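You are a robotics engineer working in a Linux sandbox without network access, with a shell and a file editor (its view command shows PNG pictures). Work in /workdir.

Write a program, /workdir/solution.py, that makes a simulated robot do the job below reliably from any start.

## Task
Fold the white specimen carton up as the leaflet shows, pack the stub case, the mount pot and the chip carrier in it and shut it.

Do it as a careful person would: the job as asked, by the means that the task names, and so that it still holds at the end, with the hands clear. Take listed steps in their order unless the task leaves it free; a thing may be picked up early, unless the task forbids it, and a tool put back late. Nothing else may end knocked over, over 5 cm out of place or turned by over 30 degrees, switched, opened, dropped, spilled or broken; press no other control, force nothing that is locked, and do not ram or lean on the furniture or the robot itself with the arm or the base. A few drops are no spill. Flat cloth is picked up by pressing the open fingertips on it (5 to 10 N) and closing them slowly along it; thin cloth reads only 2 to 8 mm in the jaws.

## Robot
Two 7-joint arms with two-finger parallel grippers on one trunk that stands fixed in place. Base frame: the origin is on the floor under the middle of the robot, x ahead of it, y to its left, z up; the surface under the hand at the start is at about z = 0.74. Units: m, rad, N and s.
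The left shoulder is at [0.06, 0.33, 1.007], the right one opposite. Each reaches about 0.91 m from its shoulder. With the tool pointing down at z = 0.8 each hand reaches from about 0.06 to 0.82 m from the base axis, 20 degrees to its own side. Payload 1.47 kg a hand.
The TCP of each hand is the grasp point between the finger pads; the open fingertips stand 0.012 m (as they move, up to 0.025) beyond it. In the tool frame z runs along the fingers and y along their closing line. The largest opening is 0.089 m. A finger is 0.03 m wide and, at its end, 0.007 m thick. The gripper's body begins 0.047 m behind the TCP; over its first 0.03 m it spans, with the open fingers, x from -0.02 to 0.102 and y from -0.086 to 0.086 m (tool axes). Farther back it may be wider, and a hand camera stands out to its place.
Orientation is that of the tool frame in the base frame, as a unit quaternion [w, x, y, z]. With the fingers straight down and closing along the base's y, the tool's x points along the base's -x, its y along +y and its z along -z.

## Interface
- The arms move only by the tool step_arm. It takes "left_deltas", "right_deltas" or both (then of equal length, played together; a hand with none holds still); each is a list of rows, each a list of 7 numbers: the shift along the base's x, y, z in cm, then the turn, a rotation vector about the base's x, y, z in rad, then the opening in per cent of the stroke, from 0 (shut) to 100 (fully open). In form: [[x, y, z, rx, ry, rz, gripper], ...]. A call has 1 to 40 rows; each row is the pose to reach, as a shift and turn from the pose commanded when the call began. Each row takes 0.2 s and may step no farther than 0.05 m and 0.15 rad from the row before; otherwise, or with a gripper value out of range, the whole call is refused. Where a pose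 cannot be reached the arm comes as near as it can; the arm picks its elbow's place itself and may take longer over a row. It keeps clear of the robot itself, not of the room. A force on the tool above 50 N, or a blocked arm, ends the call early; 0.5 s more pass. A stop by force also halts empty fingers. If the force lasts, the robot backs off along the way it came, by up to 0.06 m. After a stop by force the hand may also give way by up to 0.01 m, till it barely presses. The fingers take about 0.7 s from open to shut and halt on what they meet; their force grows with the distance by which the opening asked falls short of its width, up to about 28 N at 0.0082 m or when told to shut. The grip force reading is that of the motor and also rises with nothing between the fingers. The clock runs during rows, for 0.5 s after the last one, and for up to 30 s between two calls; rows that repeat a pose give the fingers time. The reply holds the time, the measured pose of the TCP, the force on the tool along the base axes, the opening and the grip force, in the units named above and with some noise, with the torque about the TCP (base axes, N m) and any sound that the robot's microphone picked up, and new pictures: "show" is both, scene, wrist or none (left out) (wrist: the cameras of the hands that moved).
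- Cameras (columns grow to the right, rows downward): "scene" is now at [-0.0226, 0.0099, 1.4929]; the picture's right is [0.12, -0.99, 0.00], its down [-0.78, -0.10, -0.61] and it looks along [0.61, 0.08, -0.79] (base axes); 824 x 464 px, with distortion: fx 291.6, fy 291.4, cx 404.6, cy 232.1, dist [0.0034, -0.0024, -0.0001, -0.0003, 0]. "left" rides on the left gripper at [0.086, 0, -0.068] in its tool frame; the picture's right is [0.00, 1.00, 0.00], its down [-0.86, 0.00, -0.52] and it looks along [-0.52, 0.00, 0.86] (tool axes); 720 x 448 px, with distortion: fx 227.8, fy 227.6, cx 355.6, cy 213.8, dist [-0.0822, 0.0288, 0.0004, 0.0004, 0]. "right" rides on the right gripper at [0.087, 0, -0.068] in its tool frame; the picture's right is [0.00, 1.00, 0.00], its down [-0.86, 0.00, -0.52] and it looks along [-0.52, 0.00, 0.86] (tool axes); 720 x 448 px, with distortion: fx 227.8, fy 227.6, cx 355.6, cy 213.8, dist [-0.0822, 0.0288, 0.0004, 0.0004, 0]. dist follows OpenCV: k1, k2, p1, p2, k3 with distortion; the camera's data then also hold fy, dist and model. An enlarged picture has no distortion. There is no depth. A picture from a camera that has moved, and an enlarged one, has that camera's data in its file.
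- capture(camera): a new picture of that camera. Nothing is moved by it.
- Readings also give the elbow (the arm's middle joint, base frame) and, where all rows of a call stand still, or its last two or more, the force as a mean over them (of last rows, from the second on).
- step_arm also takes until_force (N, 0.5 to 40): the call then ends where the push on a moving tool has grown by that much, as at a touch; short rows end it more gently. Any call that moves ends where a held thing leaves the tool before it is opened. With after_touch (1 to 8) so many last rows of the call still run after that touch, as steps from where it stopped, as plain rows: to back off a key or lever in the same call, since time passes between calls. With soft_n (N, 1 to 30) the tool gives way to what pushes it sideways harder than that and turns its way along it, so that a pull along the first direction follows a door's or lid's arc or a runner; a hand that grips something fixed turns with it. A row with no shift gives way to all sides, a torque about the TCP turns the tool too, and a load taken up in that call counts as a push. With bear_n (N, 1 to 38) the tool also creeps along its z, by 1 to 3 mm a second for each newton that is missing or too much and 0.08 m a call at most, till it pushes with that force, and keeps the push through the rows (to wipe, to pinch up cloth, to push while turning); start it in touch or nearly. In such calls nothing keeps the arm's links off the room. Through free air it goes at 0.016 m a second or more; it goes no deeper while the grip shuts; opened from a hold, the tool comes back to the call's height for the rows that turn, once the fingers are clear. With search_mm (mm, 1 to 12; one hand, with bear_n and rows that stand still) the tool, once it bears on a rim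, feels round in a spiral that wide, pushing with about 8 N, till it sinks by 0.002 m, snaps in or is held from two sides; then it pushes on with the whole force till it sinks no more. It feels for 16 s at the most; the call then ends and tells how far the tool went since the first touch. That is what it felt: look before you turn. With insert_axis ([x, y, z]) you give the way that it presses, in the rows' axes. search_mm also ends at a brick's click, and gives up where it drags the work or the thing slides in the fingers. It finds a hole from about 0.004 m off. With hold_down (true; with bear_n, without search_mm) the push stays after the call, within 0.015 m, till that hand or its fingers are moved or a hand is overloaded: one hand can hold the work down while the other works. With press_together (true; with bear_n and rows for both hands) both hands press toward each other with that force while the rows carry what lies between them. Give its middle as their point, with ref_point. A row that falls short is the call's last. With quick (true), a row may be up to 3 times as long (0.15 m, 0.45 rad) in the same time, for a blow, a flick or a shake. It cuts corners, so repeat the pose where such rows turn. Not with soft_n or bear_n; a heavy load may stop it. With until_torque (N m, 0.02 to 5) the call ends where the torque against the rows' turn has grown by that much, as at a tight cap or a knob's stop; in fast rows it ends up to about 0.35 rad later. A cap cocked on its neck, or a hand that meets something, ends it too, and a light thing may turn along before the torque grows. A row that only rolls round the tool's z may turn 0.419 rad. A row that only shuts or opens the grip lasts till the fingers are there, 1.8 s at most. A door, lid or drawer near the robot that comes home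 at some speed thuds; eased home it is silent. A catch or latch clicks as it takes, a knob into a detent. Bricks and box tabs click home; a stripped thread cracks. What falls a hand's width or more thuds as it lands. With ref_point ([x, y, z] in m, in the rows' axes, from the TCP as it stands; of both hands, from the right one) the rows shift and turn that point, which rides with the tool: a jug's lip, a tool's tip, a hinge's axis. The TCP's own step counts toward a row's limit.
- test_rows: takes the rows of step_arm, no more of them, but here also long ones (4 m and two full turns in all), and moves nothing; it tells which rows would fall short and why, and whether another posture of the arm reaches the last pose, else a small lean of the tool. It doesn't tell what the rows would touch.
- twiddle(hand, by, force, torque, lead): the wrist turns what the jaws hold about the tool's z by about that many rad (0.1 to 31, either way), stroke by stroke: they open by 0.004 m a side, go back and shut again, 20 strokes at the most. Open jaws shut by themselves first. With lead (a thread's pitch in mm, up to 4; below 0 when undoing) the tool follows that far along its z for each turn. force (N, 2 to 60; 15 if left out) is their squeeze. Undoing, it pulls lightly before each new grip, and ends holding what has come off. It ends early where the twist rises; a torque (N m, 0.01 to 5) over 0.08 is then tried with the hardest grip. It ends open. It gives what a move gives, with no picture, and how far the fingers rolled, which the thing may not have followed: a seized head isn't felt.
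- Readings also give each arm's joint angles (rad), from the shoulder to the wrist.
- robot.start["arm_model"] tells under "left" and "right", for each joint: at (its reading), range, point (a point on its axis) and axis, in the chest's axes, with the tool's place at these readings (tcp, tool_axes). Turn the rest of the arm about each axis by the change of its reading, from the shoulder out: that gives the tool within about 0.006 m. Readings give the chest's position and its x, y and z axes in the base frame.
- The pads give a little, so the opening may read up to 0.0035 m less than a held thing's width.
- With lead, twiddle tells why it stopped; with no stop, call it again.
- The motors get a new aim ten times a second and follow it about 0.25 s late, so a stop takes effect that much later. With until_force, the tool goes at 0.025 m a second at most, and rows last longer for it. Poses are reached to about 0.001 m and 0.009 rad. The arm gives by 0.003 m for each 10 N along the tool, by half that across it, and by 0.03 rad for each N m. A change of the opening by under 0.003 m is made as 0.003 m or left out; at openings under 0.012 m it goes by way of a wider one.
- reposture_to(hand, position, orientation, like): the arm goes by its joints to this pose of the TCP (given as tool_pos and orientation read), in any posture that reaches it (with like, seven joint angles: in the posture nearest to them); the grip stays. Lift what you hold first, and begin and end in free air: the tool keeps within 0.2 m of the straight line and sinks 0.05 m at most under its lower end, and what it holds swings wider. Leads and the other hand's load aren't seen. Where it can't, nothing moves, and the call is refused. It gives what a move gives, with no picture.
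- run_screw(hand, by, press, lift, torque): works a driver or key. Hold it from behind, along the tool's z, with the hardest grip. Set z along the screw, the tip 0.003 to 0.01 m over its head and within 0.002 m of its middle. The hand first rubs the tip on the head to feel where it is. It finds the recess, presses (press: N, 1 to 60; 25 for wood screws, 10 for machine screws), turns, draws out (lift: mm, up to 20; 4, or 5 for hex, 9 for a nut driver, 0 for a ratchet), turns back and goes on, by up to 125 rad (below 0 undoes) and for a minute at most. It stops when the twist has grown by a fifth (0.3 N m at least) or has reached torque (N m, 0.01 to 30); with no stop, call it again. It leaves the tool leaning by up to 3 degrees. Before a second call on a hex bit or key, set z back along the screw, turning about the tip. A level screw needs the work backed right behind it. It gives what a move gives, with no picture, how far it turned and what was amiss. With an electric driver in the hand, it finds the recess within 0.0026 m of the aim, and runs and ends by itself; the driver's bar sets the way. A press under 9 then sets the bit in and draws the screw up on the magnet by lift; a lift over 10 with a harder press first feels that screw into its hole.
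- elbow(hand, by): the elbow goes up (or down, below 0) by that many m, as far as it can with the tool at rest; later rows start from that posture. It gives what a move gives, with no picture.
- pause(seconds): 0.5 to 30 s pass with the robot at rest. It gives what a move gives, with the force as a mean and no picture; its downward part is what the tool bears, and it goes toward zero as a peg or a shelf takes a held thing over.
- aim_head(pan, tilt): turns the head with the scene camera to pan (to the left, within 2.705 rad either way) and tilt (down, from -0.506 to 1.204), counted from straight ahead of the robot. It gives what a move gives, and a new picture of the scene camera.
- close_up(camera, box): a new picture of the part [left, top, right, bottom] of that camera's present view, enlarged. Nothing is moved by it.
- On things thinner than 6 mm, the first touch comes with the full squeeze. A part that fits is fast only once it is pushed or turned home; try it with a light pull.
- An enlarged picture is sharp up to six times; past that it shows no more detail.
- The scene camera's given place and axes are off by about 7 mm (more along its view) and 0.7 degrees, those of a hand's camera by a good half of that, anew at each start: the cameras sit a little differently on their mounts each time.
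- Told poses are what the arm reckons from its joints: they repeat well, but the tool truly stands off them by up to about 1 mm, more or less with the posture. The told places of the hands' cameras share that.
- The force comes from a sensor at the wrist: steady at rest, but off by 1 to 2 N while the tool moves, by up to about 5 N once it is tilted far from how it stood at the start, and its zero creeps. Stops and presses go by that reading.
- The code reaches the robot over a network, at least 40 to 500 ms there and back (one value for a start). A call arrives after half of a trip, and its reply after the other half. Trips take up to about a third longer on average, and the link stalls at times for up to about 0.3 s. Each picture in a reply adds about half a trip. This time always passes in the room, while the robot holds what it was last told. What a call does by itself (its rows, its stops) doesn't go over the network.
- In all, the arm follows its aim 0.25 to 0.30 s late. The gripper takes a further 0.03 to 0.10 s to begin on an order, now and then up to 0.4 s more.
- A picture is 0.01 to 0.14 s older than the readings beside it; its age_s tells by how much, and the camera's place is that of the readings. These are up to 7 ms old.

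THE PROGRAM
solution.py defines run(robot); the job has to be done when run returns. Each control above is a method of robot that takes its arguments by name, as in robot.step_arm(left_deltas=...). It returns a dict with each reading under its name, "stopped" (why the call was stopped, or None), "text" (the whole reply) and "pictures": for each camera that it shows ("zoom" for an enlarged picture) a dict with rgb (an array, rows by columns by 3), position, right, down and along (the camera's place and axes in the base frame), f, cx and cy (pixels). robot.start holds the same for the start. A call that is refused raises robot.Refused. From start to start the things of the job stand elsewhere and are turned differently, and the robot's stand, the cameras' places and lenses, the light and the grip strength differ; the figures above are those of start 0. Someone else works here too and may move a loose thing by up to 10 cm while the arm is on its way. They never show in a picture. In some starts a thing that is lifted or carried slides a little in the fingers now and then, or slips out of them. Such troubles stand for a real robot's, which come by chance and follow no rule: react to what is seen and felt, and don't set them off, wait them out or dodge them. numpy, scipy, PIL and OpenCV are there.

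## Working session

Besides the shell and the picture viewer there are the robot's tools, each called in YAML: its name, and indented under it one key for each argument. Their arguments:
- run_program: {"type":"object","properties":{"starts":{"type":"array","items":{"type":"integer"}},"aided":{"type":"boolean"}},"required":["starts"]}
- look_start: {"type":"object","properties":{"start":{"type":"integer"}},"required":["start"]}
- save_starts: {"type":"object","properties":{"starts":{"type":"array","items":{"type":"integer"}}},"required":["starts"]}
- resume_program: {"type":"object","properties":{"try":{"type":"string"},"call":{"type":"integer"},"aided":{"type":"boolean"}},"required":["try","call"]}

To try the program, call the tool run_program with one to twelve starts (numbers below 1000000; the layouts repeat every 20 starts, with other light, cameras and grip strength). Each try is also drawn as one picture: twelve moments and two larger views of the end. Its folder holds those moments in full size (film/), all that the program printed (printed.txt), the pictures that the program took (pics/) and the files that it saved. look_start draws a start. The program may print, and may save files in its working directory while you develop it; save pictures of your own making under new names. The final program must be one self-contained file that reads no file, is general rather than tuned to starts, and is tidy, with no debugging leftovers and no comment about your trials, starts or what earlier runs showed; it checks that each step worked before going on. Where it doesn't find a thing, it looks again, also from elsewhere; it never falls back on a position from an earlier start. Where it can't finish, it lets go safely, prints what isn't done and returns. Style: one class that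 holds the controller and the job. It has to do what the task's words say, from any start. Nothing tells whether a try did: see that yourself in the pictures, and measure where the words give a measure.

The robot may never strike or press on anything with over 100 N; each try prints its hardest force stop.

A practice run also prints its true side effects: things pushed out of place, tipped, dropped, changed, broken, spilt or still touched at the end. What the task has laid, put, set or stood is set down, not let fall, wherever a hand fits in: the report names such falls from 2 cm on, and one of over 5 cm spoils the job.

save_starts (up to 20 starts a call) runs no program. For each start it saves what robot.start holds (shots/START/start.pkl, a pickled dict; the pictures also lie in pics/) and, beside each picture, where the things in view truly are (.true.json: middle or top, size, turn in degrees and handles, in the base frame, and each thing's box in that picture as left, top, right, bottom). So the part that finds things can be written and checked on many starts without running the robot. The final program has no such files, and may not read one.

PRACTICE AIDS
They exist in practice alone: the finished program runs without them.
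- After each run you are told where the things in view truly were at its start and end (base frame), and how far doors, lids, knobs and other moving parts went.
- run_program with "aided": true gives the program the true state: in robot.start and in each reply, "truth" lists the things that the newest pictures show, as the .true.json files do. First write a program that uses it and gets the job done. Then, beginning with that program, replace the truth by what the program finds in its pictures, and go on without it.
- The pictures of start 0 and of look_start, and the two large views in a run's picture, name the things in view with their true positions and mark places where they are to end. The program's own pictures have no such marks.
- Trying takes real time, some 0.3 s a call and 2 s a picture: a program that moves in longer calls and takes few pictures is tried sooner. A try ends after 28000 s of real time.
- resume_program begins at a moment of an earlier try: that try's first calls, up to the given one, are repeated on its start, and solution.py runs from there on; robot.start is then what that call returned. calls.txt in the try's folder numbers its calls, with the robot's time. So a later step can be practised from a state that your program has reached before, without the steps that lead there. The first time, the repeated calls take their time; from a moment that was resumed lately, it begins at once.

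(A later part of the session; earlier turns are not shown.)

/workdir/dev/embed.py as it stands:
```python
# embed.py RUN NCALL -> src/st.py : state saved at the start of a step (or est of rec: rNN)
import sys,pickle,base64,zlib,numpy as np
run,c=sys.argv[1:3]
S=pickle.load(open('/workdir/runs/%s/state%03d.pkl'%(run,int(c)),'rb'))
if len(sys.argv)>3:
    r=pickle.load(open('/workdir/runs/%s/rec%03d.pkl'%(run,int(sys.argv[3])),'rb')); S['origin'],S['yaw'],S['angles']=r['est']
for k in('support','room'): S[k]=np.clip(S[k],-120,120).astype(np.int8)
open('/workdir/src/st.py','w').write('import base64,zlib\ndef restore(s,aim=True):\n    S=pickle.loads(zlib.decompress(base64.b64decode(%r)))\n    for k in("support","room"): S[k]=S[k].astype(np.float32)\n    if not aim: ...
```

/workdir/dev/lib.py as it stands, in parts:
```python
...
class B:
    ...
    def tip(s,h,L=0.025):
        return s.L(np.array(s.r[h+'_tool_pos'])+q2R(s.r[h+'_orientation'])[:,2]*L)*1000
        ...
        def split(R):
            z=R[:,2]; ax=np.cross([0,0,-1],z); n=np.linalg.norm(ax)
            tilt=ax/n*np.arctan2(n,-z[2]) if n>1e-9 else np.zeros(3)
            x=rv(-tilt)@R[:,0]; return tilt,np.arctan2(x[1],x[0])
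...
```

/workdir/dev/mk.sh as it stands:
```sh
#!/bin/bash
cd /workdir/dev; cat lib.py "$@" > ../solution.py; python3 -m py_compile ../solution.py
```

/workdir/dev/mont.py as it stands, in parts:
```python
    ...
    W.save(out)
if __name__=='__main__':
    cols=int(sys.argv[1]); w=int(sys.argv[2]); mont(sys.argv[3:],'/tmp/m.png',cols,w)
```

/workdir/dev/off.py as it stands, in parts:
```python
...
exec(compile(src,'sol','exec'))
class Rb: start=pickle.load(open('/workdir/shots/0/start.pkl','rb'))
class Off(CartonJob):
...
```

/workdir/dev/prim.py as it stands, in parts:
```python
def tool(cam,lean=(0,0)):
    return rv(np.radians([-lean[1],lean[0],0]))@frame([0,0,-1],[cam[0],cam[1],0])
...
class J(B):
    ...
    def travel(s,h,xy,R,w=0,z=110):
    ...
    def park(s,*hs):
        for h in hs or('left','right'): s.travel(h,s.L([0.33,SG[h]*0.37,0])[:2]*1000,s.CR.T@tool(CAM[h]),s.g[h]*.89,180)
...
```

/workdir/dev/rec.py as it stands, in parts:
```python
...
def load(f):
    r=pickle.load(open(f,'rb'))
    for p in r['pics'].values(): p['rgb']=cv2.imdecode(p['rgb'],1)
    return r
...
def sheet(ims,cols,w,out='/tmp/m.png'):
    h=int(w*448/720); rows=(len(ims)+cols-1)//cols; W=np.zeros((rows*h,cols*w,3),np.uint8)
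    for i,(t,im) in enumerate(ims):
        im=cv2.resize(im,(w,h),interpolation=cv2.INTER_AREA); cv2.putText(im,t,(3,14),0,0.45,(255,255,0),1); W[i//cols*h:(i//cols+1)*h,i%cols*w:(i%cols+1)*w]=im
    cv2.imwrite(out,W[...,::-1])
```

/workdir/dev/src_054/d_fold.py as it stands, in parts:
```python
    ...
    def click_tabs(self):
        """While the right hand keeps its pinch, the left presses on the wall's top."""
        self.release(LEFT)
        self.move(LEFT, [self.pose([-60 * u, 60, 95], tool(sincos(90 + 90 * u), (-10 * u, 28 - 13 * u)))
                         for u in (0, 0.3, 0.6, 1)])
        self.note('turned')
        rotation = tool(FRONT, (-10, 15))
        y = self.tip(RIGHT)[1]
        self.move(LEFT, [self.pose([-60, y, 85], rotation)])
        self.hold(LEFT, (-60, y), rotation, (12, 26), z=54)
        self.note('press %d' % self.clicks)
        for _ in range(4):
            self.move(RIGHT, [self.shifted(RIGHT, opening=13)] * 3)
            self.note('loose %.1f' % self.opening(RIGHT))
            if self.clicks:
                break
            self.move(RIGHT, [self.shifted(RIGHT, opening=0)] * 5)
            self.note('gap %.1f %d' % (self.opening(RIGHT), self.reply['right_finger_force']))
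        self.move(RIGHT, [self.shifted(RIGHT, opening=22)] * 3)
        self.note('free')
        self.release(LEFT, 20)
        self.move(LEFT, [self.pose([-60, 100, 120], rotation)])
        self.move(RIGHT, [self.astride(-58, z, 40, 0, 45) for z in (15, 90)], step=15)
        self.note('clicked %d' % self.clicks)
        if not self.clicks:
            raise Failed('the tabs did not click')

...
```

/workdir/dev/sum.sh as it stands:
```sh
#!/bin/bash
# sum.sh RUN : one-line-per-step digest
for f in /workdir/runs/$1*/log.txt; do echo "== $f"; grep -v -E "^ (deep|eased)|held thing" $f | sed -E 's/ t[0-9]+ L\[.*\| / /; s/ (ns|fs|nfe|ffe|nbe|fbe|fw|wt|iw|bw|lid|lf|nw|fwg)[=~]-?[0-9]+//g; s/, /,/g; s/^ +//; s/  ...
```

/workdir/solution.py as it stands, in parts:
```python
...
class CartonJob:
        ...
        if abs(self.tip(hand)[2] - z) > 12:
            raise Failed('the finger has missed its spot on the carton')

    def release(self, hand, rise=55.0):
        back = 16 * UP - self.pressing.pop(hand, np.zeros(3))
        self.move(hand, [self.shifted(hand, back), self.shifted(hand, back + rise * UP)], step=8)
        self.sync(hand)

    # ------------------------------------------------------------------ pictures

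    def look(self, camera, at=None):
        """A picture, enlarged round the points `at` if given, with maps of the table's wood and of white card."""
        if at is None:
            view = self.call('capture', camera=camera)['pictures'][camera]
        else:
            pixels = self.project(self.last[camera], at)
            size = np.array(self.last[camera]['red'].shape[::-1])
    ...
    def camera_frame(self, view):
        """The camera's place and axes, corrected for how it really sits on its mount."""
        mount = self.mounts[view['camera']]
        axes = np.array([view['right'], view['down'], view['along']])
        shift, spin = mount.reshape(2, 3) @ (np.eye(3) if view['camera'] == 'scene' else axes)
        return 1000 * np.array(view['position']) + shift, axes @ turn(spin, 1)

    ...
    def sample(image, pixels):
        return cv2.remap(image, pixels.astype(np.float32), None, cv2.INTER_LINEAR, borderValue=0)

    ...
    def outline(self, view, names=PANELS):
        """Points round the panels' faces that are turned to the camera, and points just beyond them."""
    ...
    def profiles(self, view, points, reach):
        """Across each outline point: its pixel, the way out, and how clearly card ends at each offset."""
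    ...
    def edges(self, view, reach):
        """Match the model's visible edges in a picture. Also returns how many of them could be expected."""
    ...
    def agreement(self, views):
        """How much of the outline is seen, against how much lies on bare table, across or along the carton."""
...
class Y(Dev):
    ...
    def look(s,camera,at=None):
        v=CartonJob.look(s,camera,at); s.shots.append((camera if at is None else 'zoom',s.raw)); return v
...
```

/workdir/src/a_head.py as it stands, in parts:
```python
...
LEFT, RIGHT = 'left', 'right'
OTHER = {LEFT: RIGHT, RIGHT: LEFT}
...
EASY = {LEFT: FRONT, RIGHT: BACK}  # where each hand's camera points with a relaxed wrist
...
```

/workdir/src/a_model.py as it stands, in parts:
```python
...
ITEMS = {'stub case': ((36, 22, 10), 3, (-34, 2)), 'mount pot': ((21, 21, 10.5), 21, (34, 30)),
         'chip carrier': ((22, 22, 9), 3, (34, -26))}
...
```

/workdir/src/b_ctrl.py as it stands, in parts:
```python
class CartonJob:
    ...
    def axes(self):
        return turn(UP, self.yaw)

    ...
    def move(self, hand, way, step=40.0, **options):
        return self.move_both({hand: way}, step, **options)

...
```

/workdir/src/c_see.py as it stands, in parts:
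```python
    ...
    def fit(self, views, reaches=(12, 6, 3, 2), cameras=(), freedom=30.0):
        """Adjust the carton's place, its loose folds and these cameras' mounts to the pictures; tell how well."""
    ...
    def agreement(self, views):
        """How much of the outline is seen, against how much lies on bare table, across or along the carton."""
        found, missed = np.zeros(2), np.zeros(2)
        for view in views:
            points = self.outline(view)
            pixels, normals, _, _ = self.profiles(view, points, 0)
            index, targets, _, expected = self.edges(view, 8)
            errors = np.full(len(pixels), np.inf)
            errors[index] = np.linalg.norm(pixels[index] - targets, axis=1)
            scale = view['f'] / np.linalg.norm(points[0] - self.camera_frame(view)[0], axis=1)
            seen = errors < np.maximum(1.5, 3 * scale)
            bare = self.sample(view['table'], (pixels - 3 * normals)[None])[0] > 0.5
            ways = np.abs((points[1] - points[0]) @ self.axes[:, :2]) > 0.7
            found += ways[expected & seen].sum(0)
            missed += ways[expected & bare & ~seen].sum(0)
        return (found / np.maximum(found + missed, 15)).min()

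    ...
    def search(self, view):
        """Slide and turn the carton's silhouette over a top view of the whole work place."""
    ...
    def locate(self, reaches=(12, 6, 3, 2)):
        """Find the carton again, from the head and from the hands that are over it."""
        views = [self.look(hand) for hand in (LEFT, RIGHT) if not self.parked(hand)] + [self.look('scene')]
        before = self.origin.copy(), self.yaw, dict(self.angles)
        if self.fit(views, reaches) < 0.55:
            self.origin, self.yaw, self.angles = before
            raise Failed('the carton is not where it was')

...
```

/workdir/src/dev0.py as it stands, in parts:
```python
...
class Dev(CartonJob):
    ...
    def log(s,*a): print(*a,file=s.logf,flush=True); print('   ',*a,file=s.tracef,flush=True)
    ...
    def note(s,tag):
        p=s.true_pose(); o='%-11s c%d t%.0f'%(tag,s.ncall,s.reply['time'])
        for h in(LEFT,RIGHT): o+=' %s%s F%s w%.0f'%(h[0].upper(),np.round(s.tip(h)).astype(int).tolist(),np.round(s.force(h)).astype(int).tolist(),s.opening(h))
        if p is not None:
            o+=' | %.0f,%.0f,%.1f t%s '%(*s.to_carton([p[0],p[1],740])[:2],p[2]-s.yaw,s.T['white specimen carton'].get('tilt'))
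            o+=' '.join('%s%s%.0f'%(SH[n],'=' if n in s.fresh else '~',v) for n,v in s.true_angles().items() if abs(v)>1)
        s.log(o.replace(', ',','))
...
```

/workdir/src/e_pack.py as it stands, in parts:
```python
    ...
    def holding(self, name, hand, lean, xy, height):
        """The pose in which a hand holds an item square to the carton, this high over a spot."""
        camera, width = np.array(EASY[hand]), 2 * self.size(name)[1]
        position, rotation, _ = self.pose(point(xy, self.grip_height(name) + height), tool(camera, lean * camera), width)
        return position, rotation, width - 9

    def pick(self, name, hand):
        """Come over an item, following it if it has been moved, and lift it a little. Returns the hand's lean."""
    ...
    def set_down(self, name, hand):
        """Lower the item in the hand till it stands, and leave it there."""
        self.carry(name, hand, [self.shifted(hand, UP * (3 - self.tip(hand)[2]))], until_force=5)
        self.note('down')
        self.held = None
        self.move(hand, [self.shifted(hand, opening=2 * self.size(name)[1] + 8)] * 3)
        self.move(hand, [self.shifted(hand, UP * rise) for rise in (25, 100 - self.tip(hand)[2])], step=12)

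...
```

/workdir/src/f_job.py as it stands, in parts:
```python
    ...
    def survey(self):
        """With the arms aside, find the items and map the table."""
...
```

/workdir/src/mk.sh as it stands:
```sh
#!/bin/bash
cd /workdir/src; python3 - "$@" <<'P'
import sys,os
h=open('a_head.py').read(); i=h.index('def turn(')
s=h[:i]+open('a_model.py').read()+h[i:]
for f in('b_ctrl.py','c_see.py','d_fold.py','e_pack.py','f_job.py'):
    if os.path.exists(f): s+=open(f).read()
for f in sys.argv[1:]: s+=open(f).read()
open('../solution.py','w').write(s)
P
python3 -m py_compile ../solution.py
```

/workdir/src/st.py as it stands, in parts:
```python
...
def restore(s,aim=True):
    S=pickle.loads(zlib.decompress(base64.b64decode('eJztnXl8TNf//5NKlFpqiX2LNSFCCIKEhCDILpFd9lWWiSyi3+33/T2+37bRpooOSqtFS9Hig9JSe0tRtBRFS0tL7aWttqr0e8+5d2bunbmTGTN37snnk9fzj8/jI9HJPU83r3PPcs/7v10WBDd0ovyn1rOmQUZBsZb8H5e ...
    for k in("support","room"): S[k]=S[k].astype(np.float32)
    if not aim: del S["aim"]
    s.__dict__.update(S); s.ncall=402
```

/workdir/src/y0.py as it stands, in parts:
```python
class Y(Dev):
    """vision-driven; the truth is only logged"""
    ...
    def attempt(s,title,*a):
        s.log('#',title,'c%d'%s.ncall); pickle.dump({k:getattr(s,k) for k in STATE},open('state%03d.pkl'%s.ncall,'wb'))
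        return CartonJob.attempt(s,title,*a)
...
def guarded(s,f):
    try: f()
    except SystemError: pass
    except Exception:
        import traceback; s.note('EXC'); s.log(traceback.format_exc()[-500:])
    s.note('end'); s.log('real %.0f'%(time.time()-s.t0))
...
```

```bash
cd /workdir; for f in runs/065*/log.txt; do echo "== $f"; grep -c FAILED $f; grep -E "FAILED|!stop|EXC" $f | cut -c1-150; done; dev/sum.sh 065 | grep -E "^(==|# pack)" | cut -c1-700
```

```text
== runs/065_start12/log.txt
0
== runs/065_start14/log.txt
0
== runs/065_start3/log.txt
0
== runs/065_start8/log.txt
0
== runs/065_start9/log.txt
0
== /workdir/runs/065_start12/log.txt
# pack the stub case c300|fit r33 q0.99 [0.6,-0.1,0.1]|spot r34 stub [0.7,0.4,-0.5] tilt 0 2 0.7|seen [0. 0.] c309 1,-0,0.1|spot r35 stub [0.8,0.1,0.1] tilt 0 2 0.6|seen [ 0. -0.] c311 1,-0,0.1|gripped c314 1,-0,0.1|beside c316 1,-0,0.1|fit r36 q0.98 [0.6,-0.8,-0.0]|down c320 1,-1,0.1|spot r37 stub [-0.4,4.0,-0.4] tilt 0 2 1.0|packed c323 1,-1,-0.0
# pack the mount pot c323|fit r38 q1.00 [0.1,-0.6,-0.1]|spot r39 moun [0.2,-0.7,0.0] tilt 0 2 0.8|seen [-0. -0.] c331 0,-1,-0.1|spot r40 moun [-0.7,-0.2,0.0] tilt 0 2 0.5|seen [-1. 0.] c333 0,-1,-0.1|gripped c336 0,-1,-0.1|beside c338 0,-1,-0.1|fit r41 q0.99 [0.7,0.2,0.1]|down c342 1,0,0.2|spot r42 moun [0.3,-2.1,0.0] tilt 0 2 1.0|packed c345 1,0,0.1
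# pack the chip carrier c345|fit r43 q0.99 [0.2,-0.8,-0.0]|spot r44 chip [-1.0,0.4,0.2] tilt 0 2 0.6|seen [-1. 1.] c353 0,-1,0.0|spot r45 chip [-0.6,0.1,0.3] tilt 0 2 0.6|seen [ 0. -0.] c355 0,-1,0.0|gripped c358 0,-1,0.0|beside c360 0,-1,-0.0|fit r46 q0.99 [0.3,1.0,0.0]|down c364 0,1,0.1|spot r47 chip [-0.4,2.2,-0.5] tilt 0 2 0.9|packed c367 0,1,0.0
== /workdir/runs/065_start14/log.txt
# pack the stub case c330|fit r37 q0.98 [0.0,1.4,0.2]|spot r38 stub [0.4,0.3,-0.5] tilt 0 2 0.8|seen [-1. 2.] c339 0,1,0.2|spot r39 stub [0.2,0.1,-0.4] tilt 0 2 0.8|seen [-0. -0.] c341 0,1,0.2|gripped c344 0,1,0.2|beside c346 0,1,0.2|fit r40 q0.95 [0.3,1.2,0.1]|down c350 0,1,0.1|spot r41 stub [-0.8,2.7,-0.8] tilt 0 2 0.7|packed c353 0,1,0.1
# pack the mount pot c353|fit r42 q0.98 [-0.5,0.7,0.1]|spot r43 moun [-0.4,1.0,0.0] tilt 0 2 1.2|seen [-1. 2.] c359 -0,1,0.0|spot r44 moun [-0.8,0.5,0.0] tilt 0 2 0.9|seen [-0. -1.] c361 -0,1,0.0|gripped c364 -0,1,0.0|beside c366 -1,1,0.1|fit r45 q1.00 [0.4,0.9,0.3]|down c370 0,1,0.2|spot r46 moun [-0.2,2.3,0.0] tilt 0 2 0.8|packed c373 0,1,0.3
# pack the chip carrier c373|fit r47 q0.99 [0.3,-0.5,0.3]|spot r48 chip [-1.2,-0.2,1.0] tilt 0 2 0.8|seen [-1. 1.] c381 0,-1,0.2|spot r49 chip [-0.8,-0.5,0.1] tilt 0 2 0.8|seen [ 0. -0.] c383 0,-1,0.3|gripped c386 0,-1,0.3|beside c388 0,-1,0.3|fit r50 q0.99 [1.0,0.1,0.5]|down c392 1,0,0.5|spot r51 chip [-0.7,-3.3,-0.8] tilt 0 2 1.0|packed c395 1,0,0.5
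== /workdir/runs/065_start3/log.txt
# pack the stub case c315|fit r35 q0.99 [0.9,0.4,0.1]|spot r36 stub [-1.1,-1.2,0.7] tilt 0 2 0.8|seen [-0. -0.] c324 1,0,0.2|spot r37 stub [-0.3,-1.0,0.5] tilt 0 2 0.7|seen [1. 0.] c326 1,0,0.2|gripped c329 1,0,0.2|beside c331 1,0,0.1|fit r38 q1.00 [1.8,1.8,0.3]|down c335 2,2,0.2|spot r39 stub [-0.7,1.0,-0.6] tilt 0 2 0.9|packed c338 2,2,0.3
# pack the mount pot c338|fit r40 q0.99 [0.8,0.1,0.1]|spot r41 moun [-1.2,-2.0,0.0] tilt 0 2 0.8|seen [-0. -0.] c346 1,-0,0.2|spot r42 moun [-2.0,-1.3,0.0] tilt 0 2 0.5|seen [-1. 1.] c348 1,-0,0.2|gripped c351 1,-0,0.2|beside c353 1,0,0.1|fit r43 q0.99 [1.7,-0.1,0.3]|down c357 2,-0,0.2|spot r44 moun [-0.6,-3.1,0.0] tilt 0 2 0.8|packed c360 2,-0,0.3
# pack the chip carrier c360|fit r45 q0.99 [0.7,0.3,0.1]|spot r46 chip [-0.5,-0.2,-0.9] tilt 0 2 0.6|seen [0. 1.] c367 1,0,0.1|spot r47 chip [-0.3,-0.5,-0.7] tilt 0 2 0.6|seen [ 0. -0.] c369 1,0,0.1|gripped c372 1,0,0.1|beside c374 1,0,0.1|fit r48 q0.99 [1.4,0.3,0.2]|down c378 1,0,0.2|spot r49 chip [-0.8,-4.2,-1.3] tilt 0 2 0.7|packed c381 1,0,0.2
== /workdir/runs/065_start8/log.txt
# pack the stub case c315|fit r35 q0.99 [0.9,0.8,-0.0]|spot r36 stub [-0.4,0.0,-0.6] tilt 0 2 0.8|seen [3. 7.] c324 1,1,-0.0|spot r37 stub [-0.3,-0.1,-0.3] tilt 0 2 0.7|seen [ 0. -0.] c326 1,1,-0.0|spot r38 stub [-0.5,0.1,-0.5] tilt 0 2 0.7|seen [-0. 0.] c328 1,1,-0.0|gripped c331 1,1,-0.0|beside c333 1,1,-0.0|fit r39 q0.71 [1.1,1.2,0.2]|down c337 1,1,0.1|spot r40 stub [-1.5,3.6,0.5] tilt 0 2 0.9|packed c340 1,1,0.1
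# pack the mount pot c340|fit r41 q0.99 [1.0,0.9,-0.0]|spot r42 moun [0.1,-0.8,0.0] tilt 0 2 0.9|seen [1. 1.] c346 1,1,-0.1|spot r43 moun [0.6,-0.1,0.0] tilt 0 2 0.8|seen [1. 1.] c348 1,1,0.0|gripped c351 1,1,0.0|beside c353 1,1,0.0|fit r44 q1.00 [1.2,0.9,0.1]|down c357 1,1,0.1|spot r45 moun [-0.7,2.3,0.0] tilt 0 2 0.8|packed c360 1,1,0.1
# pack the chip carrier c360|fit r46 q0.99 [0.0,0.5,-0.1]|spot r47 chip [1.5,-1.4,-0.4] tilt 0 2 0.6|seen [1. 1.] c368 0,1,-0.1|spot r48 chip [1.2,-1.0,0.3] tilt 0 2 0.7|seen [-0. 0.] c370 0,1,-0.1|gripped c373 0,1,-0.1|beside c375 0,1,-0.1|fit r49 q0.99 [0.7,0.7,0.0]|down c379 1,1,0.0|spot r50 chip [-0.2,-4.6,-1.6] tilt 0 2 1.1|packed c382 1,1,0.0
== /workdir/runs/065_start9/log.txt
# pack the stub case c300|fit r33 q0.98 [-0.2,0.8,-0.0]|spot r34 stub [-0.7,-0.1,-0.9] tilt 0 2 0.9|seen [-30. -35.] c309 -0,1,0.1|spot r35 stub [-0.6,0.1,-0.0] tilt 0 2 0.8|seen [0. 0.] c311 -0,1,0.1|spot r36 stub [-0.2,-0.5,-0.2] tilt 0 2 0.7|seen [ 0. -1.] c313 -0,1,0.1|gripped c316 -0,1,0.1|beside c318 -0,1,-0.0|fit r37 q0.97 [0.1,1.3,0.1]|down c322 0,1,0.1|spot r38 stub [-0.8,3.1,-0.4] tilt 0 2 1.0|packed c325 0,1,0.1
# pack the mount pot c325|fit r39 q0.98 [-0.4,1.0,-0.1]|spot r40 moun [-0.2,1.5,0.0] tilt 0 2 1.1|seen [0. 1.] c331 -1,1,-0.1|spot r41 moun [-0.5,1.8,0.0] tilt 0 2 0.8|seen [-0. 0.] c333 -1,1,-0.1|gripped c336 -1,1,-0.1|beside c338 -0,1,-0.1|fit r42 q0.99 [0.2,0.8,0.2]|down c342 0,1,0.2|spot r43 moun [-0.4,2.3,0.0] tilt 0 2 0.7|packed c345 0,1,0.2
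# pack the chip carrier c345|fit r44 q0.98 [-0.5,-0.4,-0.1]|spot r45 chip [-0.3,0.5,0.3] tilt 0 2 0.8|seen [0. 1.] c352 -1,-1,-0.1|spot r46 chip [-0.3,0.7,0.7] tilt 0 2 0.8|seen [-0. 0.] c354 -1,-1,-0.1|gripped c357 -1,-1,-0.1|beside c359 -0,-0,-0.1|fit r47 q0.99 [0.2,-0.7,0.1]|down c363 0,-1,0.2|spot r48 chip [0.1,2.4,-0.3] tilt 0 2 1.0|packed c366 0,-1,0.1
```

```bash
cd /workdir/dev; cat rec.py; cat v62.py | head -40
```

```text
import pickle,glob,cv2,numpy as np
def load(f):
    r=pickle.load(open(f,'rb'))
    for p in r['pics'].values(): p['rgb']=cv2.imdecode(p['rgb'],1)
    return r
def recs(run): return [load(f) for f in sorted(glob.glob('/workdir/runs/%s/rec*.pkl'%run))]
def sheet(ims,cols,w,out='/tmp/m.png'):
    h=int(w*448/720); rows=(len(ims)+cols-1)//cols; W=np.zeros((rows*h,cols*w,3),np.uint8)
    for i,(t,im) in enumerate(ims):
        im=cv2.resize(im,(w,h),interpolation=cv2.INTER_AREA); cv2.putText(im,t,(3,14),0,0.45,(255,255,0),1); W[i//cols*h:(i//cols+1)*h,i%cols*w:(i%cols+1)*w]=im
    cv2.imwrite(out,W[...,::-1])
import pickle,cv2,numpy as np
def pic(run,n,k=None):
    r=pickle.load(open('/workdir/runs/%s/rec%03d.pkl'%(run,n),'rb')); P=r['pics']; k=k or list(P)[-1]
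    return cv2.imdecode(P[k]['rgb'],1)[...,::-1],P[k],r
def crop(run,n,name,h=70):
    im,p,r=pic(run,n); c=np.array(r['truth'][name]['centre']); d=c-np.array(p['position'])
    x,y,z=[d@np.array(p[k]) for k in('right','down','along')]; u,v=int(p['cx']+p['f']*x/z),int(p['cy']+p['f']*y/z)
    h=int(p['f']*0.075/z); im=cv2.copyMakeBorder(np.ascontiguousarray(im),300,300,300,300,0)
    print(run,n,name,r['truth'][name]['centre'],r['truth'][name].get('tilt'),name in r['fresh'])
    return cv2.resize(im[v+300-h:v+300+h,u+300-h:u+300+h],(250,250),interpolation=cv2.INTER_CUBIC)
A=[crop('062_start19',n,'chip carrier') for n in(30,32,34)]+[crop('061_start19',46,'chip carrier')]
B=[crop('061_start19',n,'stub case') for n in(5,7)]+[crop('061_start19',n,'mount pot') for n in(26,21)]
cv2.imwrite('/tmp/a.png',np.vstack([np.hstack(A),np.hstack(B)]))
```

```bash
cd /workdir/dev; cat > t13.py <<'E'
import sys,pickle,cv2,numpy as np
sys.path.insert(0,'/workdir')
import solution as S
from rec import *
def job(r):
    class R:
        start=pickle.load(open('/workdir/shots/0/start.pkl','rb'))
    j=S.CartonJob(R); j.origin,j.yaw,j.angles=r['est']; j.mounts=r['mounts']; j.places=r['places']
    views=[]
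    for k,p in r['pics'].items():
        c=k.strip("'"); c='scene' if c=='zoom' else c
        j.call=lambda *a,p=p,c=c,**kw:{'pictures':{c:p}}
        views.append(j.look(c))
    return j,views
if __name__=='__main__':
    r=load('/workdir/runs/%s/rec%03d.pkl'%(sys.argv[1],int(sys.argv[2]))); j,views=job(r); ims=[]
    for v in views:
        points=j.outline(v); pixels,normals,_,_=j.profiles(v,points,0); index,targets,_,expected=j.edges(v,8)
        e=np.full(len(pixels),np.inf); e[index]=np.linalg.norm(pixels[index]-targets,axis=1)
        scale=v['f']/np.linalg.norm(points[0]-j.camera_frame(v)[0],axis=1); seen=e<np.maximum(1.5,3*scale)
        bare=j.sample(v['table'],(pixels-3*normals)[None])[0]>0.5
        im=np.ascontiguousarray(v['rgb'].clip(0,255).astype(np.uint8))
        for p,a,b,c in zip(pixels,expected,seen,bare):
            if abs(p).max()<2000: cv2.circle(im,tuple(np.round(p).astype(int).tolist()),1,(0,255,0) if a and b else (255,0,0) if a and c else (0,0,255),-1)
        ims.append((v['camera']+' %.2f'%j.agreement([v]),im))
    print(j.agreement(views)); sheet(ims,2,720)
E
python3 t13.py 065_start8 39
```

```text
0.7142857142857143
```

View /tmp/m.png

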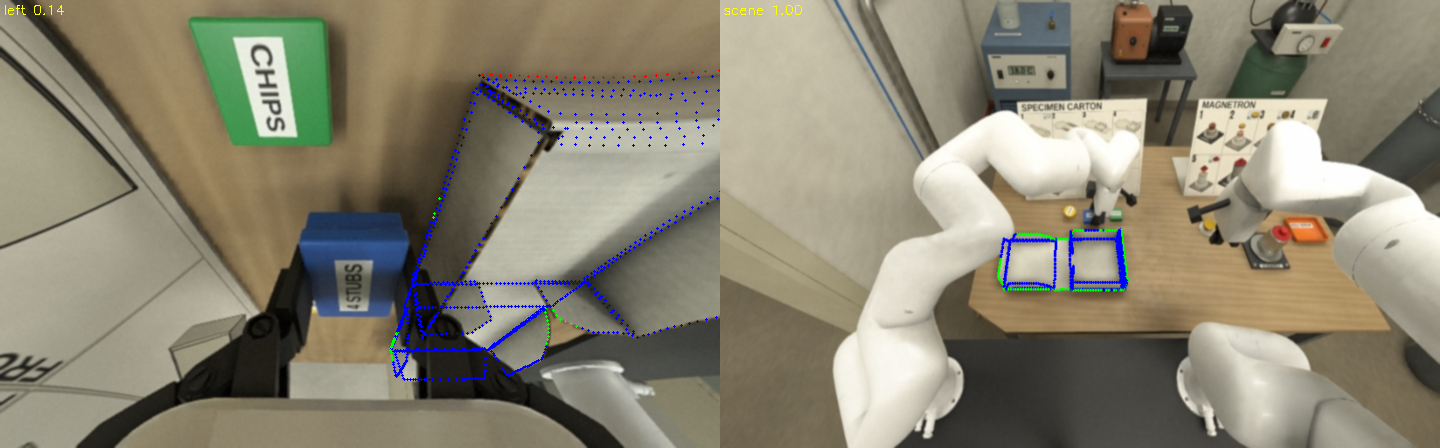

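```bash
cd /workdir/src; python3 - <<'E'
s=open('c_see.py').read()
old="""            bare = self.sample(view['table'], (pixels - 3 * normals)[None])[0] > 0.5
"""
new="""            depth = np.maximum(3, 10 * scale * (points[0, :, 2] > self.origin[2] + 15))  # a wall's top looks like wood
            bare = self.sample(view['table'], (pixels - depth[:, None] * normals)[None])[0] > 0.5
"""
assert old in s
open('c_see.py','w').write(s.replace(old,new))
E
./mk.sh dev0.py y0.py; cd ../dev; cat > t14.py <<'E'
from t13 import *
import re,glob
rng=np.random.default_rng(0)
for f in sorted(glob.glob('/workdir/runs/065*/log.txt')):
    L=open(f).read().split('\n')
    for i,l in enumerate(L):
        if l.startswith('beside'):
            n=int(re.search(r'r(\d+)',L[i+1]).group(1)); r=load(f.replace('log.txt','rec%03d.pkl'%n)); j,views=job(r); j.loose=r['before'][3]
            o,y,A=j.origin.copy(),j.yaw,dict(j.angles); out='%s r%d %.2f [%s]'%(f[18:26],n,j.agreement(views),' '.join('%.2f'%j.agreement([v]) for v in views))
            for k in range(6):
                a=rng.uniform(0,6.28); d=rng.uniform(20,100); j.origin=o+[d*np.cos(a),d*np.sin(a),0]; j.yaw=y+rng.uniform(-5,5); j.angles=dict(A)
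                q=j.fit(views); e=np.linalg.norm(j.origin-o); out+=' | %.0f>%.0f q%.2f%s'%(d,e,q,'!!' if e>5 and q>=0.55 else '')
            print(out)
E
python3 t14.py
```

```text
start12/ r36 0.98 [0.94 1.00] | 42>7 q0.56!! | 85>89 q0.03 | 78>77 q0.00 | 85>68 q0.14 | 23>2 q0.98 | 89>88 q0.00
start12/ r41 0.99 [0.33 0.99] | 54>47 q0.00 | 74>55 q0.00 | 51>33 q0.10 | 75>72 q0.00 | 51>29 q0.03 | 62>41 q0.00
start12/ r46 0.99 [1.00 0.99] | 91>98 q0.00 | 66>73 q0.00 | 47>42 q0.05 | 38>25 q0.17 | 87>89 q0.00 | 90>92 q0.00
start14/ r40 0.94 [0.83 0.98] | 32>19 q0.78!! | 38>24 q0.16 | 36>1 q0.92 | 44>58 q0.00 | 95>85 q0.00 | 70>70 q0.00
start14/ r45 1.00 [0.20 1.00] | 96>102 q0.00 | 70>50 q0.01 | 57>40 q0.16 | 62>71 q0.00 | 79>86 q0.00 | 29>0 q1.00
start14/ r50 0.99 [0.87 0.99] | 97>108 q0.00 | 98>83 q0.00 | 98>98 q0.00 | 58>62 q0.00 | 94>92 q0.00 | 55>61 q0.00
start3/l r38 1.00 [0.53 1.00] | 79>76 q0.07 | 78>77 q0.06 | 61>59 q0.00 | 87>87 q0.00 | 54>30 q0.04 | 41>37 q0.09
start3/l r43 0.99 [0.07 0.98] | 38>34 q0.00 | 67>62 q0.00 | 65>69 q0.00 | 85>85 q0.00 | 50>37 q0.00 | 88>86 q0.00
start3/l r48 0.99 [0.47 0.99] | 93>86 q0.00 | 53>44 q0.00 | 49>46 q0.00 | 42>8 q0.98!! | 30>26 q0.32 | 50>37 q0.00
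start8/l r39 0.71 [0.14 1.00] | 98>111 q0.00 | 42>19 q0.00 | 61>64 q0.00 | 45>46 q0.00 | 85>88 q0.00 | 94>86 q0.00
start8/l r44 0.99 [0.60 0.99] | 40>1 q0.81 | 77>79 q0.00 | 93>90 q0.00 | 36>39 q0.26 | 27>36 q0.08 | 21>0 q0.99
start8/l r49 0.99 [0.47 0.99] | 67>56 q0.00 | 74>57 q0.00 | 68>61 q0.02 | 60>47 q0.18 | 51>49 q0.00 | 27>8 q0.98!!
start9/l r37 0.97 [0.92 0.99] | 58>37 q0.00 | 93>98 q0.00 | 26>3 q0.97 | 60>53 q0.00 | 45>20 q0.42 | 61>61 q0.00
start9/l r42 0.99 [0.40 0.99] | 66>55 q0.00 | 59>39 q0.00 | 97>98 q0.03 | 85>86 q0.00 | 93>103 q0.00 | 51>45 q0.01
start9/l r47 0.99 [0.67 1.00] | 82>76 q0.01 | 90>93 q0.00 | 83>86 q0.00 | 84>83 q0.00 | 53>53 q0.00 | 53>53 q0.00
```

```bash
cd /workdir/src; python3 - <<'E'
s=open('c_see.py').read()
old=s[s.index("            depth = np.maximum(3, 10 * scale"):s.index("            ways = np.abs((points[1]")]
new="""            bare = self.sample(view['table'], (pixels - 3 * normals)[None])[0] > 0.5
            bare &= (scale < 1.3) | (points[0, :, 2] < self.origin[2] + 15)  # from close by, a wall's top looks brown
"""
s=s.replace(old,new)
old=s[s.index("        if self.fit(views, reaches) < 0.55:"):s.index("            self.origin, self.yaw, self.angles = before")]
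new="""        for _ in range(4):
            start = self.origin.copy()
            quality = self.fit(views, reaches)
            if np.linalg.norm(self.origin - start) < 6:
                break
            reaches = reaches[-4:]
        if quality < 0.55:
"""
s=s.replace(old,new)
open('c_see.py','w').write(s)
E
./mk.sh dev0.py y0.py; cd ../dev; sed -i 's/q=j.fit(views); e=/\n                for _ in range(4):\n                    st=j.origin.copy(); q=j.fit(views)\n                    if np.linalg.norm(j.origin-st)<6: break\n                e=/' t14.py; python3 t14.py
```

```text
start12/ r36 0.98 [0.94 1.00] | 42>2 q0.98 | 85>89 q0.03 | 78>85 q0.00 | 85>65 q0.04 | 23>2 q0.98 | 89>88 q0.00
start12/ r41 0.99 [0.33 0.99] | 54>29 q0.00 | 74>39 q0.40 | 51>29 q0.38 | 75>72 q0.00 | 51>0 q0.99 | 62>0 q0.98
start12/ r46 0.99 [1.00 0.99] | 91>104 q0.00 | 66>77 q0.00 | 47>0 q1.00 | 38>0 q1.00 | 87>89 q0.00 | 90>92 q0.00
start14/ r40 0.95 [0.86 0.98] | 32>20 q0.71!! | 38>3 q0.63 | 36>0 q0.93 | 44>62 q0.00 | 95>85 q0.00 | 70>67 q0.00
start14/ r45 1.00 [0.20 1.00] | 96>97 q0.00 | 70>38 q0.31 | 57>7 q0.50 | 62>75 q0.00 | 79>94 q0.00 | 29>0 q1.00
start14/ r50 0.99 [0.87 0.99] | 97>106 q0.00 | 98>80 q0.00 | 98>94 q0.00 | 58>66 q0.00 | 94>83 q0.00 | 55>62 q0.01
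start3/l r38 1.00 [0.53 1.00] | 79>76 q0.09 | 78>77 q0.07 | 61>59 q0.00 | 87>87 q0.00 | 54>1 q0.99 | 41>35 q0.18
start3/l r43 0.99 [0.07 0.98] | 38>28 q0.30 | 67>56 q0.00 | 65>76 q0.00 | 85>85 q0.00 | 50>33 q0.28 | 88>63 q0.28
start3/l r48 0.99 [0.47 0.99] | 93>85 q0.00 | 53>35 q0.02 | 49>46 q0.00 | 42>0 q0.99 | 30>23 q0.36 | 50>30 q0.34
start8/l r39 0.71 [0.14 1.00] | 98>135 q0.00 | 42>0 q0.73 | 61>64 q0.00 | 45>46 q0.00 | 85>86 q0.00 | 94>87 q0.06
start8/l r44 1.00 [0.60 1.00] | 40>0 q0.99 | 77>79 q0.00 | 93>88 q0.00 | 36>38 q0.23 | 27>39 q0.27 | 21>0 q1.00
start8/l r49 0.99 [0.47 0.99] | 67>31 q0.34 | 74>56 q0.00 | 68>64 q0.02 | 60>33 q0.35 | 51>48 q0.00 | 27>0 q0.98
start9/l r37 0.97 [0.92 0.99] | 58>0 q0.97 | 93>97 q0.00 | 26>1 q0.98 | 60>51 q0.00 | 45>0 q0.96 | 61>62 q0.00
start9/l r42 0.99 [0.40 0.99] | 66>59 q0.00 | 59>0 q0.99 | 97>98 q0.03 | 85>85 q0.00 | 93>103 q0.00 | 51>0 q0.99
start9/l r47 0.99 [0.67 1.00] | 82>75 q0.00 | 90>112 q0.00 | 83>83 q0.00 | 84>83 q0.00 | 53>53 q0.00 | 53>53 q0.00
```

```bash
cd /workdir/dev; cat > t15.py <<'E'
from t13 import *
import re,glob
for f in sorted(glob.glob('/workdir/runs/%s*/log.txt'%sys.argv[1])):
  out=f[14:26]
  for n in re.findall(r'fit r(\d+)',open(f).read()):
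    r=load(f.replace('log.txt','rec%03d.pkl'%int(n))); j,views=job(r); found=np.zeros(2,int); missed=found.copy()
    for v in views:
        points=j.outline(v); pixels,normals,_,_=j.profiles(v,points,0); index,targets,_,expected=j.edges(v,8)
        e=np.full(len(pixels),np.inf); e[index]=np.linalg.norm(pixels[index]-targets,axis=1)
        scale=v['f']/np.linalg.norm(points[0]-j.camera_frame(v)[0],axis=1); seen=e<np.maximum(1.5,3*scale)
        bare=j.sample(v['table'],(pixels-3*normals)[None])[0]>0.5
        bare&=(scale<1.3)|(points[0,:,2]<j.origin[2]+15)
        ways=np.abs((points[1]-points[0])@j.axes[:,:2])>0.7
        found+=ways[expected&seen].sum(0); missed+=ways[expected&bare&~seen].sum(0)
    if found.min()<45: out+=' r%s %s/%s'%(n,found.tolist(),missed.tolist())
  print(out)
E
python3 t15.py 065
```

```text
065_start12/
065_start14/
065_start3/l
065_start8/l
065_start9/l
```

```bash
cd /workdir/src; python3 - <<'E'
s=open('c_see.py').read()
i=s.index("            bare &= (scale < 1.3)"); j=s.index("\n",i)+1
s=s[:i]+s[j:]
s=s.replace("        if quality < 0.55:\n","        if quality < 0.55 and self.agreement(views[-1:]) < 0.8:\n")
open('c_see.py','w').write(s)
E
sed -n '/def locate/,/not where it was/p' c_see.py; cat y4.py y5.py; grep -n "^#" ../runs/065_start9/log.txt
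```

```text
    def locate(self, reaches=(12, 6, 3, 2)):
        """Find the carton again, from the head and from the hands that are over it."""
        views = [self.look(hand) for hand in (LEFT, RIGHT) if not self.parked(hand)] + [self.look('scene')]
        before = self.origin.copy(), self.yaw, dict(self.angles)
        for _ in range(4):
            start = self.origin.copy()
            quality = self.fit(views, reaches)
            if np.linalg.norm(self.origin - start) < 6:
                break
            reaches = reaches[-4:]
        if quality < 0.55 and self.agreement(views[-1:]) < 0.8:
            self.origin, self.yaw, self.angles = before
            raise Failed('the carton is not where it was')

class Z(Y):
    drops={'stub case':(0,0.7),'mount pot':(1,1.0),'chip carrier':(0,0.05)}
    def move(s,hand,way,step=40.0,**o):
        if s.held and s.held[0] in s.drops and step==20:
            k,u=s.drops.pop(s.held[0]); k=min(k,len(way)-1)
            if k: Y.move(s,hand,way[:k],step); way=way[k:]
            a=s.aim[hand]; g=way[0]
            r=Rotation.from_matrix(g[1]@a[1].T).as_rotvec(degrees=True)
            mid=(a[0]+u*(g[0]-a[0]),turn(r,u)@a[1])
            Y.move(s,hand,[(*mid,a[2])],step)
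            Y.move(s,hand,[(*mid,a[2]+20)]*3+[(*mid,a[2])]*3); s.note('DROP')
        return Y.move(s,hand,way,step,**o)
def run(robot):
    s=Z(robot); restore(s)
    def f():
        s.look('scene')
        all(s.attempt('pack '+n,s.pack,n) for n in ITEMS) and s.attempt('lid',s.shut_lid)
    guarded(s,f)

def run(robot):
    s=Y(robot); restore(s,False); s.fallen={'chip carrier'}; s.places.clear(); s.ncall=439
    def f():
        s.look('scene')
        s.attempt('pack',s.pack,'chip carrier') and s.attempt('lid',s.shut_lid)
    guarded(s,f)
1:# find the blank and lay it out c0
13:# fold the far side c42
20:# fold the near side c68
27:# fold the front ears c96
35:# fold the back ears c130
43:# roll the front wall over and lock its tabs c163
61:# fold the lid's far wing c218
68:# fold the lid's near wing c244
75:# fold the lid's flap c272
82:# pack the stub case c300
96:# pack the mount pot c325
108:# pack the chip carrier c345
120:# shut the lid c366
```

```bash
cd /workdir/src; cat > y6.py <<'E'

class Z(Y):
    force_lean=None
    def choose_grasp(s,name,hands=(LEFT,RIGHT)):
        hand,rot,lean,room=Y.choose_grasp(s,name,hands)
        if s.force_lean is not None:
            c=rot[:2,0]/np.linalg.norm(rot[:2,0]); lean=s.force_lean; rot=tool(c,lean*c)
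        return hand,rot,lean,room
    def stand(s,name,l0,l1):
        s.force_lean=l0; hand=LEFT
        s.park(OTHER[hand]); s.travel(hand,ITEMS[name][2],tool(EASY[hand]),55)
        s.pick(name,hand); s.force_lean=None; xy=s.tip(hand)[:2]
        s.move(hand,[s.holding(name,hand,l0,xy,60),s.holding(name,hand,l1,xy,60)],step=15)
        s.set_down(name,hand); s.note('STOOD'); s.park(); s.fallen.add(name); s.places.pop(name)
        s.look('scene'); s.log(s.T[name])
def run(robot):
    s=Z(robot); restore(s)
    def f():
        s.look('scene')
        for n,l in zip(ITEMS,((-35,42),(35,-42),(-35,42))):
            s.stand(n,*l); s.attempt('pack '+n,s.pack,n)
    guarded(s,f)
E
python3 ../dev/embed.py 065_start9 300; ./mk.sh dev0.py y0.py st.py y6.py; sed -n 299,303p ../runs/065_start9/calls.txt | cut -c1-150
```

```text
299 509.0 s capture
300 509.2 s capture
301 510.6 s step_arm
302 514.1 s reposture_to
303 514.9 s step_arm
```

resume_program:
  try: "065_start9"
  call: 300
  aided: true

```text
start 9: the program ran to its end; ended at 530 s after 16 calls; force stops 0; side effects: none; picture: runs/066_start9/film.png
truly, at the start (base frame, m): white specimen carton middle [0.355, -0.035, 0.741], turned -12.0 degrees; stub case middle [0.541, 0.024, 0.75], turned -11.0 degrees; white specimen carton inside top [0.355, -0.033, 0.743], turned -12.0 degrees; mount pot middle [0.546, 0.259, 0.75], turned -21.0 degrees; chip carrier middle [0.567, 0.138, 0.749], turned 62.0 degrees; white specimen carton right front ear middle [0.437, -0.161, 0.741], turned to -0.0 degrees (shut 90.0, open 0.0); white specimen carton right side middle [0.458, -0.056, 0.741], turned to -0.0 degrees (shut 90.0, open 0.0); white specimen carton lid middle [0.397, 0.167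, 0.741], turned to 0.0 degrees (shut 90.0, open 0.0); white specimen carton lid flap middle [0.416, 0.261, 0.741], turned to -0.0 degrees (shut 90.0, open 0.0); white specimen carton front wall middle [0.334, -0.138, 0.741], turned to -0.0 degrees (shut 90.0, open 0.0); white specimen carton wall top middle [0.328, -0.165, 0.741], turned to 0.0 degrees (shut 90.0, open 0.0); white specimen carton inner wall middle [0.323, -0.192, 0.741], turned to 0.0 degrees (shut 90.0, open 0.0); white specimen carton right lid wing middle [0.491, 0.151, 0.741], turned to 0.0 degrees (shut 90.0, open 0.0); white specimen carton left lid wing middle [0.304, 0.19, 0.741], turned to 0.0 degrees (shut 90.0, open 0.0); white specimen carton back wall middle [0.376, 0.069, 0.741], turned to 0.0 degrees (shut 90.0, open 0.0); white specimen carton right back ear middle [0.479, 0.047, 0.741], turned to 0.0 degrees (shut 90.0, open 0.0)
truly, at the end (base frame, m): white specimen carton middle [0.389, -0.134, 0.742], turned 3.0 degrees; stub case middle [0.512, -0.012, 0.75], turned 0.0 degrees; white specimen carton inside top [0.389, -0.132, 0.743], turned 3.0 degrees; mount pot middle [0.546, 0.259, 0.75], turned -21.0 degrees; chip carrier middle [0.567, 0.138, 0.749], turned 62.0 degrees; white specimen carton right back ear middle [0.44, -0.056, 0.765], turned to 95.7 degrees (shut 90.0, open 0.0); white specimen carton right lid wing middle [0.454, 0.079, 0.76], turned to 91.3 degrees (shut 90.0, open 0.0); white specimen carton back wall middle [0.384, -0.028, 0.741], turned to -0.0 degrees (shut 90.0, open 0.0); white specimen carton right side middle [0.471, -0.13, 0.766], turned to 89.9 degrees (shut 90.0, open 0.0); white specimen carton lid middle [0.378, 0.072, 0.741], turned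 to 0.0 degrees (shut 90.0, open 0.0); white specimen carton left back ear middle [0.33, -0.061, 0.766], turned to 95.2 degrees (shut 90.0, open 0.0); white specimen carton lid flap middle [0.373, 0.155, 0.76], turned to 70.8 degrees (shut 90.0, open 0.0); white specimen carton left lid wing middle [0.301, 0.071, 0.76], turned to 90.4 degrees (shut 90.0, open 0.0); white specimen carton inner wall middle [0.394, -0.209, 0.766], turned to 87.1 degrees (shut 90.0, open 0.0); white specimen carton wall top middle [0.394, -0.212, 0.789], turned to 92.1 degrees (shut 90.0, open 0.0); white specimen carton front wall middle [0.394, -0.216, 0.766], turned to 89.4 degrees (shut 90.0, open 0.0)
truly, parts that move: white specimen carton right front ear turns from 90 (shut) to 0 (open) degrees: -0 at the start, -5.1 to 157.3 on the way, 89.6 at the end; white specimen carton right side turns from 90 (shut) to 0 (open) degrees: -0 at the start, -0 to 137.3 on the way, 89.9 at the end; white specimen carton lid turns from 90 (shut) to 0 (open) degrees: 0 at the start, -0.1 to 1 on the way, 0 at the end; white specimen carton lid flap turns from 90 (shut) to 0 (open) degrees: -0 at the start, -0 to 136.7 on the way, 70.8 at the end; white specimen carton front wall turns from 90 (shut) to 0 (open) degrees: -0 at the start, -2.2 to 91.3 on the way, 89.4 at the end; white specimen carton wall top turns from 90 (shut) to 0 (open) degrees: 0 at the start, -0.1 to 97.9 on the way, 92.1 at the end; white specimen carton inner wall turns from 90 (shut) to 0 (open) degrees: 0 at the start, 0 to 109.7 on the way, 87.1 at the end; white specimen carton right lid wing turns from 90 (shut) to 0 (open) degrees: 0 at the start, 0 to 171.6 on the way, 91.3 at the end
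```

```bash
cd /workdir; cut -c1-160 runs/066_start9/log.txt; tail -12 runs/066_start9/trace.txt | cut -c1-150 | head -4; grep "^c" runs/066_start9/trace.txt | tail -5
```

```text
  spot r1 stub False [2.6, 2.6]
seen [0. 0.] c308 t521 L[153,148,120] F[0,-1,-1] w55 R[-76,-235,180] F[0,0,0] w0 | -1,-1,0.2 t0 ns~89 fs=89 nfe~90 ffe~90 nbe=95 fbe=96 fw=89 wt=92 iw=87 lf=71 
  spot r2 stub [0.2, -0.3, -0.2] tilt 0 2 0.6
seen [-29. -36.] c310 t523 L[107,104,135] F[0,0,0] w55 R[-76,-235,180] F[0,0,0] w0 | -1,-1,0.2 t0 ns=89 fs=89 nfe~90 ffe=90 nbe=95 fbe=96 fw~89 wt=92 iw=87 lf~7
  spot r3 stub [0.6, -0.6, 0.1] tilt 0 2 0.5
seen [ 0. -0.] c312 t524 L[122,114,121] F[0,-1,0] w55 R[-76,-235,180] F[0,0,0] w0 | -1,-1,0.2 t0 ns~89 fs=89 nfe~90 ffe=90 nbe=95 fbe=96 fw=89 wt=92 iw~87 lf=71
  spot r4 stub [0.2, -0.5, 0.1] tilt 0 2 0.4
seen [-0.  0.] c314 t526 L[123,114,57] F[0,0,0] w55 R[-76,-235,180] F[0,0,0] w0 | -1,-1,0.2 t0 ns~89 fs=89 nfe~90 ffe=90 nbe=95 fbe=96 fw~89 wt=92 iw=87 lf=71 n
EXC         c316 t530 L[122,114,10] F[0,0,1] w55 R[-76,-235,180] F[0,0,0] w0 | -6,-2,0.6 t0 ns~89 fs=90 nfe~90 ffe=90 nbe=95 fbe=96 fw~89 wt=92 iw=87 lf=71 nw=9
Traceback (most recent call last):
  File "solution.py", line 1403, in guarded
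    try: f()
         ~^^
  File "solution.py", line 1436, in f
    s.stand(n,*l); s.attempt('pack '+n,s.pack,n)
    ~~~~~~~^^^^^^
  File "solution.py", line 1427, in stand
    s.pick(name,hand); s.force_lean=None; xy=s.tip(hand)[:2]
    ~~~~~~^^^^^^^^^^^
  File "solution.py", line 1069, in pick
    raise Failed(f'the fingers do not get round the {name}')
<run_path>.Failed: the fingers do not get round the stub case

end         c316 t530 L[122,114,10] F[0,0,1] w55 R[-76,-235,180] F[0,0,0] w0 | -6,-2,0.6 t0 ns~89 fs=90 nfe~90 ffe=90 nbe=95 fbe=96 fw~89 wt=92 iw=87 lf=71 nw=9
real 22
  File "solution.py", line 1436, in f
    s.stand(n,*l); s.attempt('pack '+n,s.pack,n)
    ~~~~~~~^^^^^^
  File "solution.py", line 1427, in stand
c309 t522.6 L[106.6,103.8,135.3] F[-0.4,0.0,-0.2] w55.0 
c311 t524.2 L[122.1,114.2,120.7] F[0.1,-0.5,-0.5] w55.0 
c313 t526.0 L[123.4,114.1,56.9] F[0.2,-0.3,-0.5] w55.0 
c315 t527.8 L[122.4,113.5,31.1] F[0.1,-0.3,-0.1] w55.0 
c316 t529.7 L[122.5,114.2,10.1] F[0.1,-0.4,0.8] w55.0 until=8
```

```bash
cd /workdir/src; python3 - <<'E'
s=open('y6.py').read()
s=s.replace("""        for n,l in zip(ITEMS,((-35,42),(35,-42),(-35,42))):
""","""        for n,l in zip(list(ITEMS)[::-1],((-35,42),(35,-42),(-35,42))):
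            if n[0]=='s':
                s.park(RIGHT); s.travel(LEFT,ITEMS[n][2],tool(EASY[LEFT]),55); lean=s.pick(n,LEFT); s.move(LEFT,[s.holding(n,LEFT,lean,(185,100),30)]); s.set_down(n,LEFT); s.survey()
""")
open('y6.py','w').write(s)
E
./mk.sh dev0.py y0.py st.py y6.py
```

```text
(no output)
```

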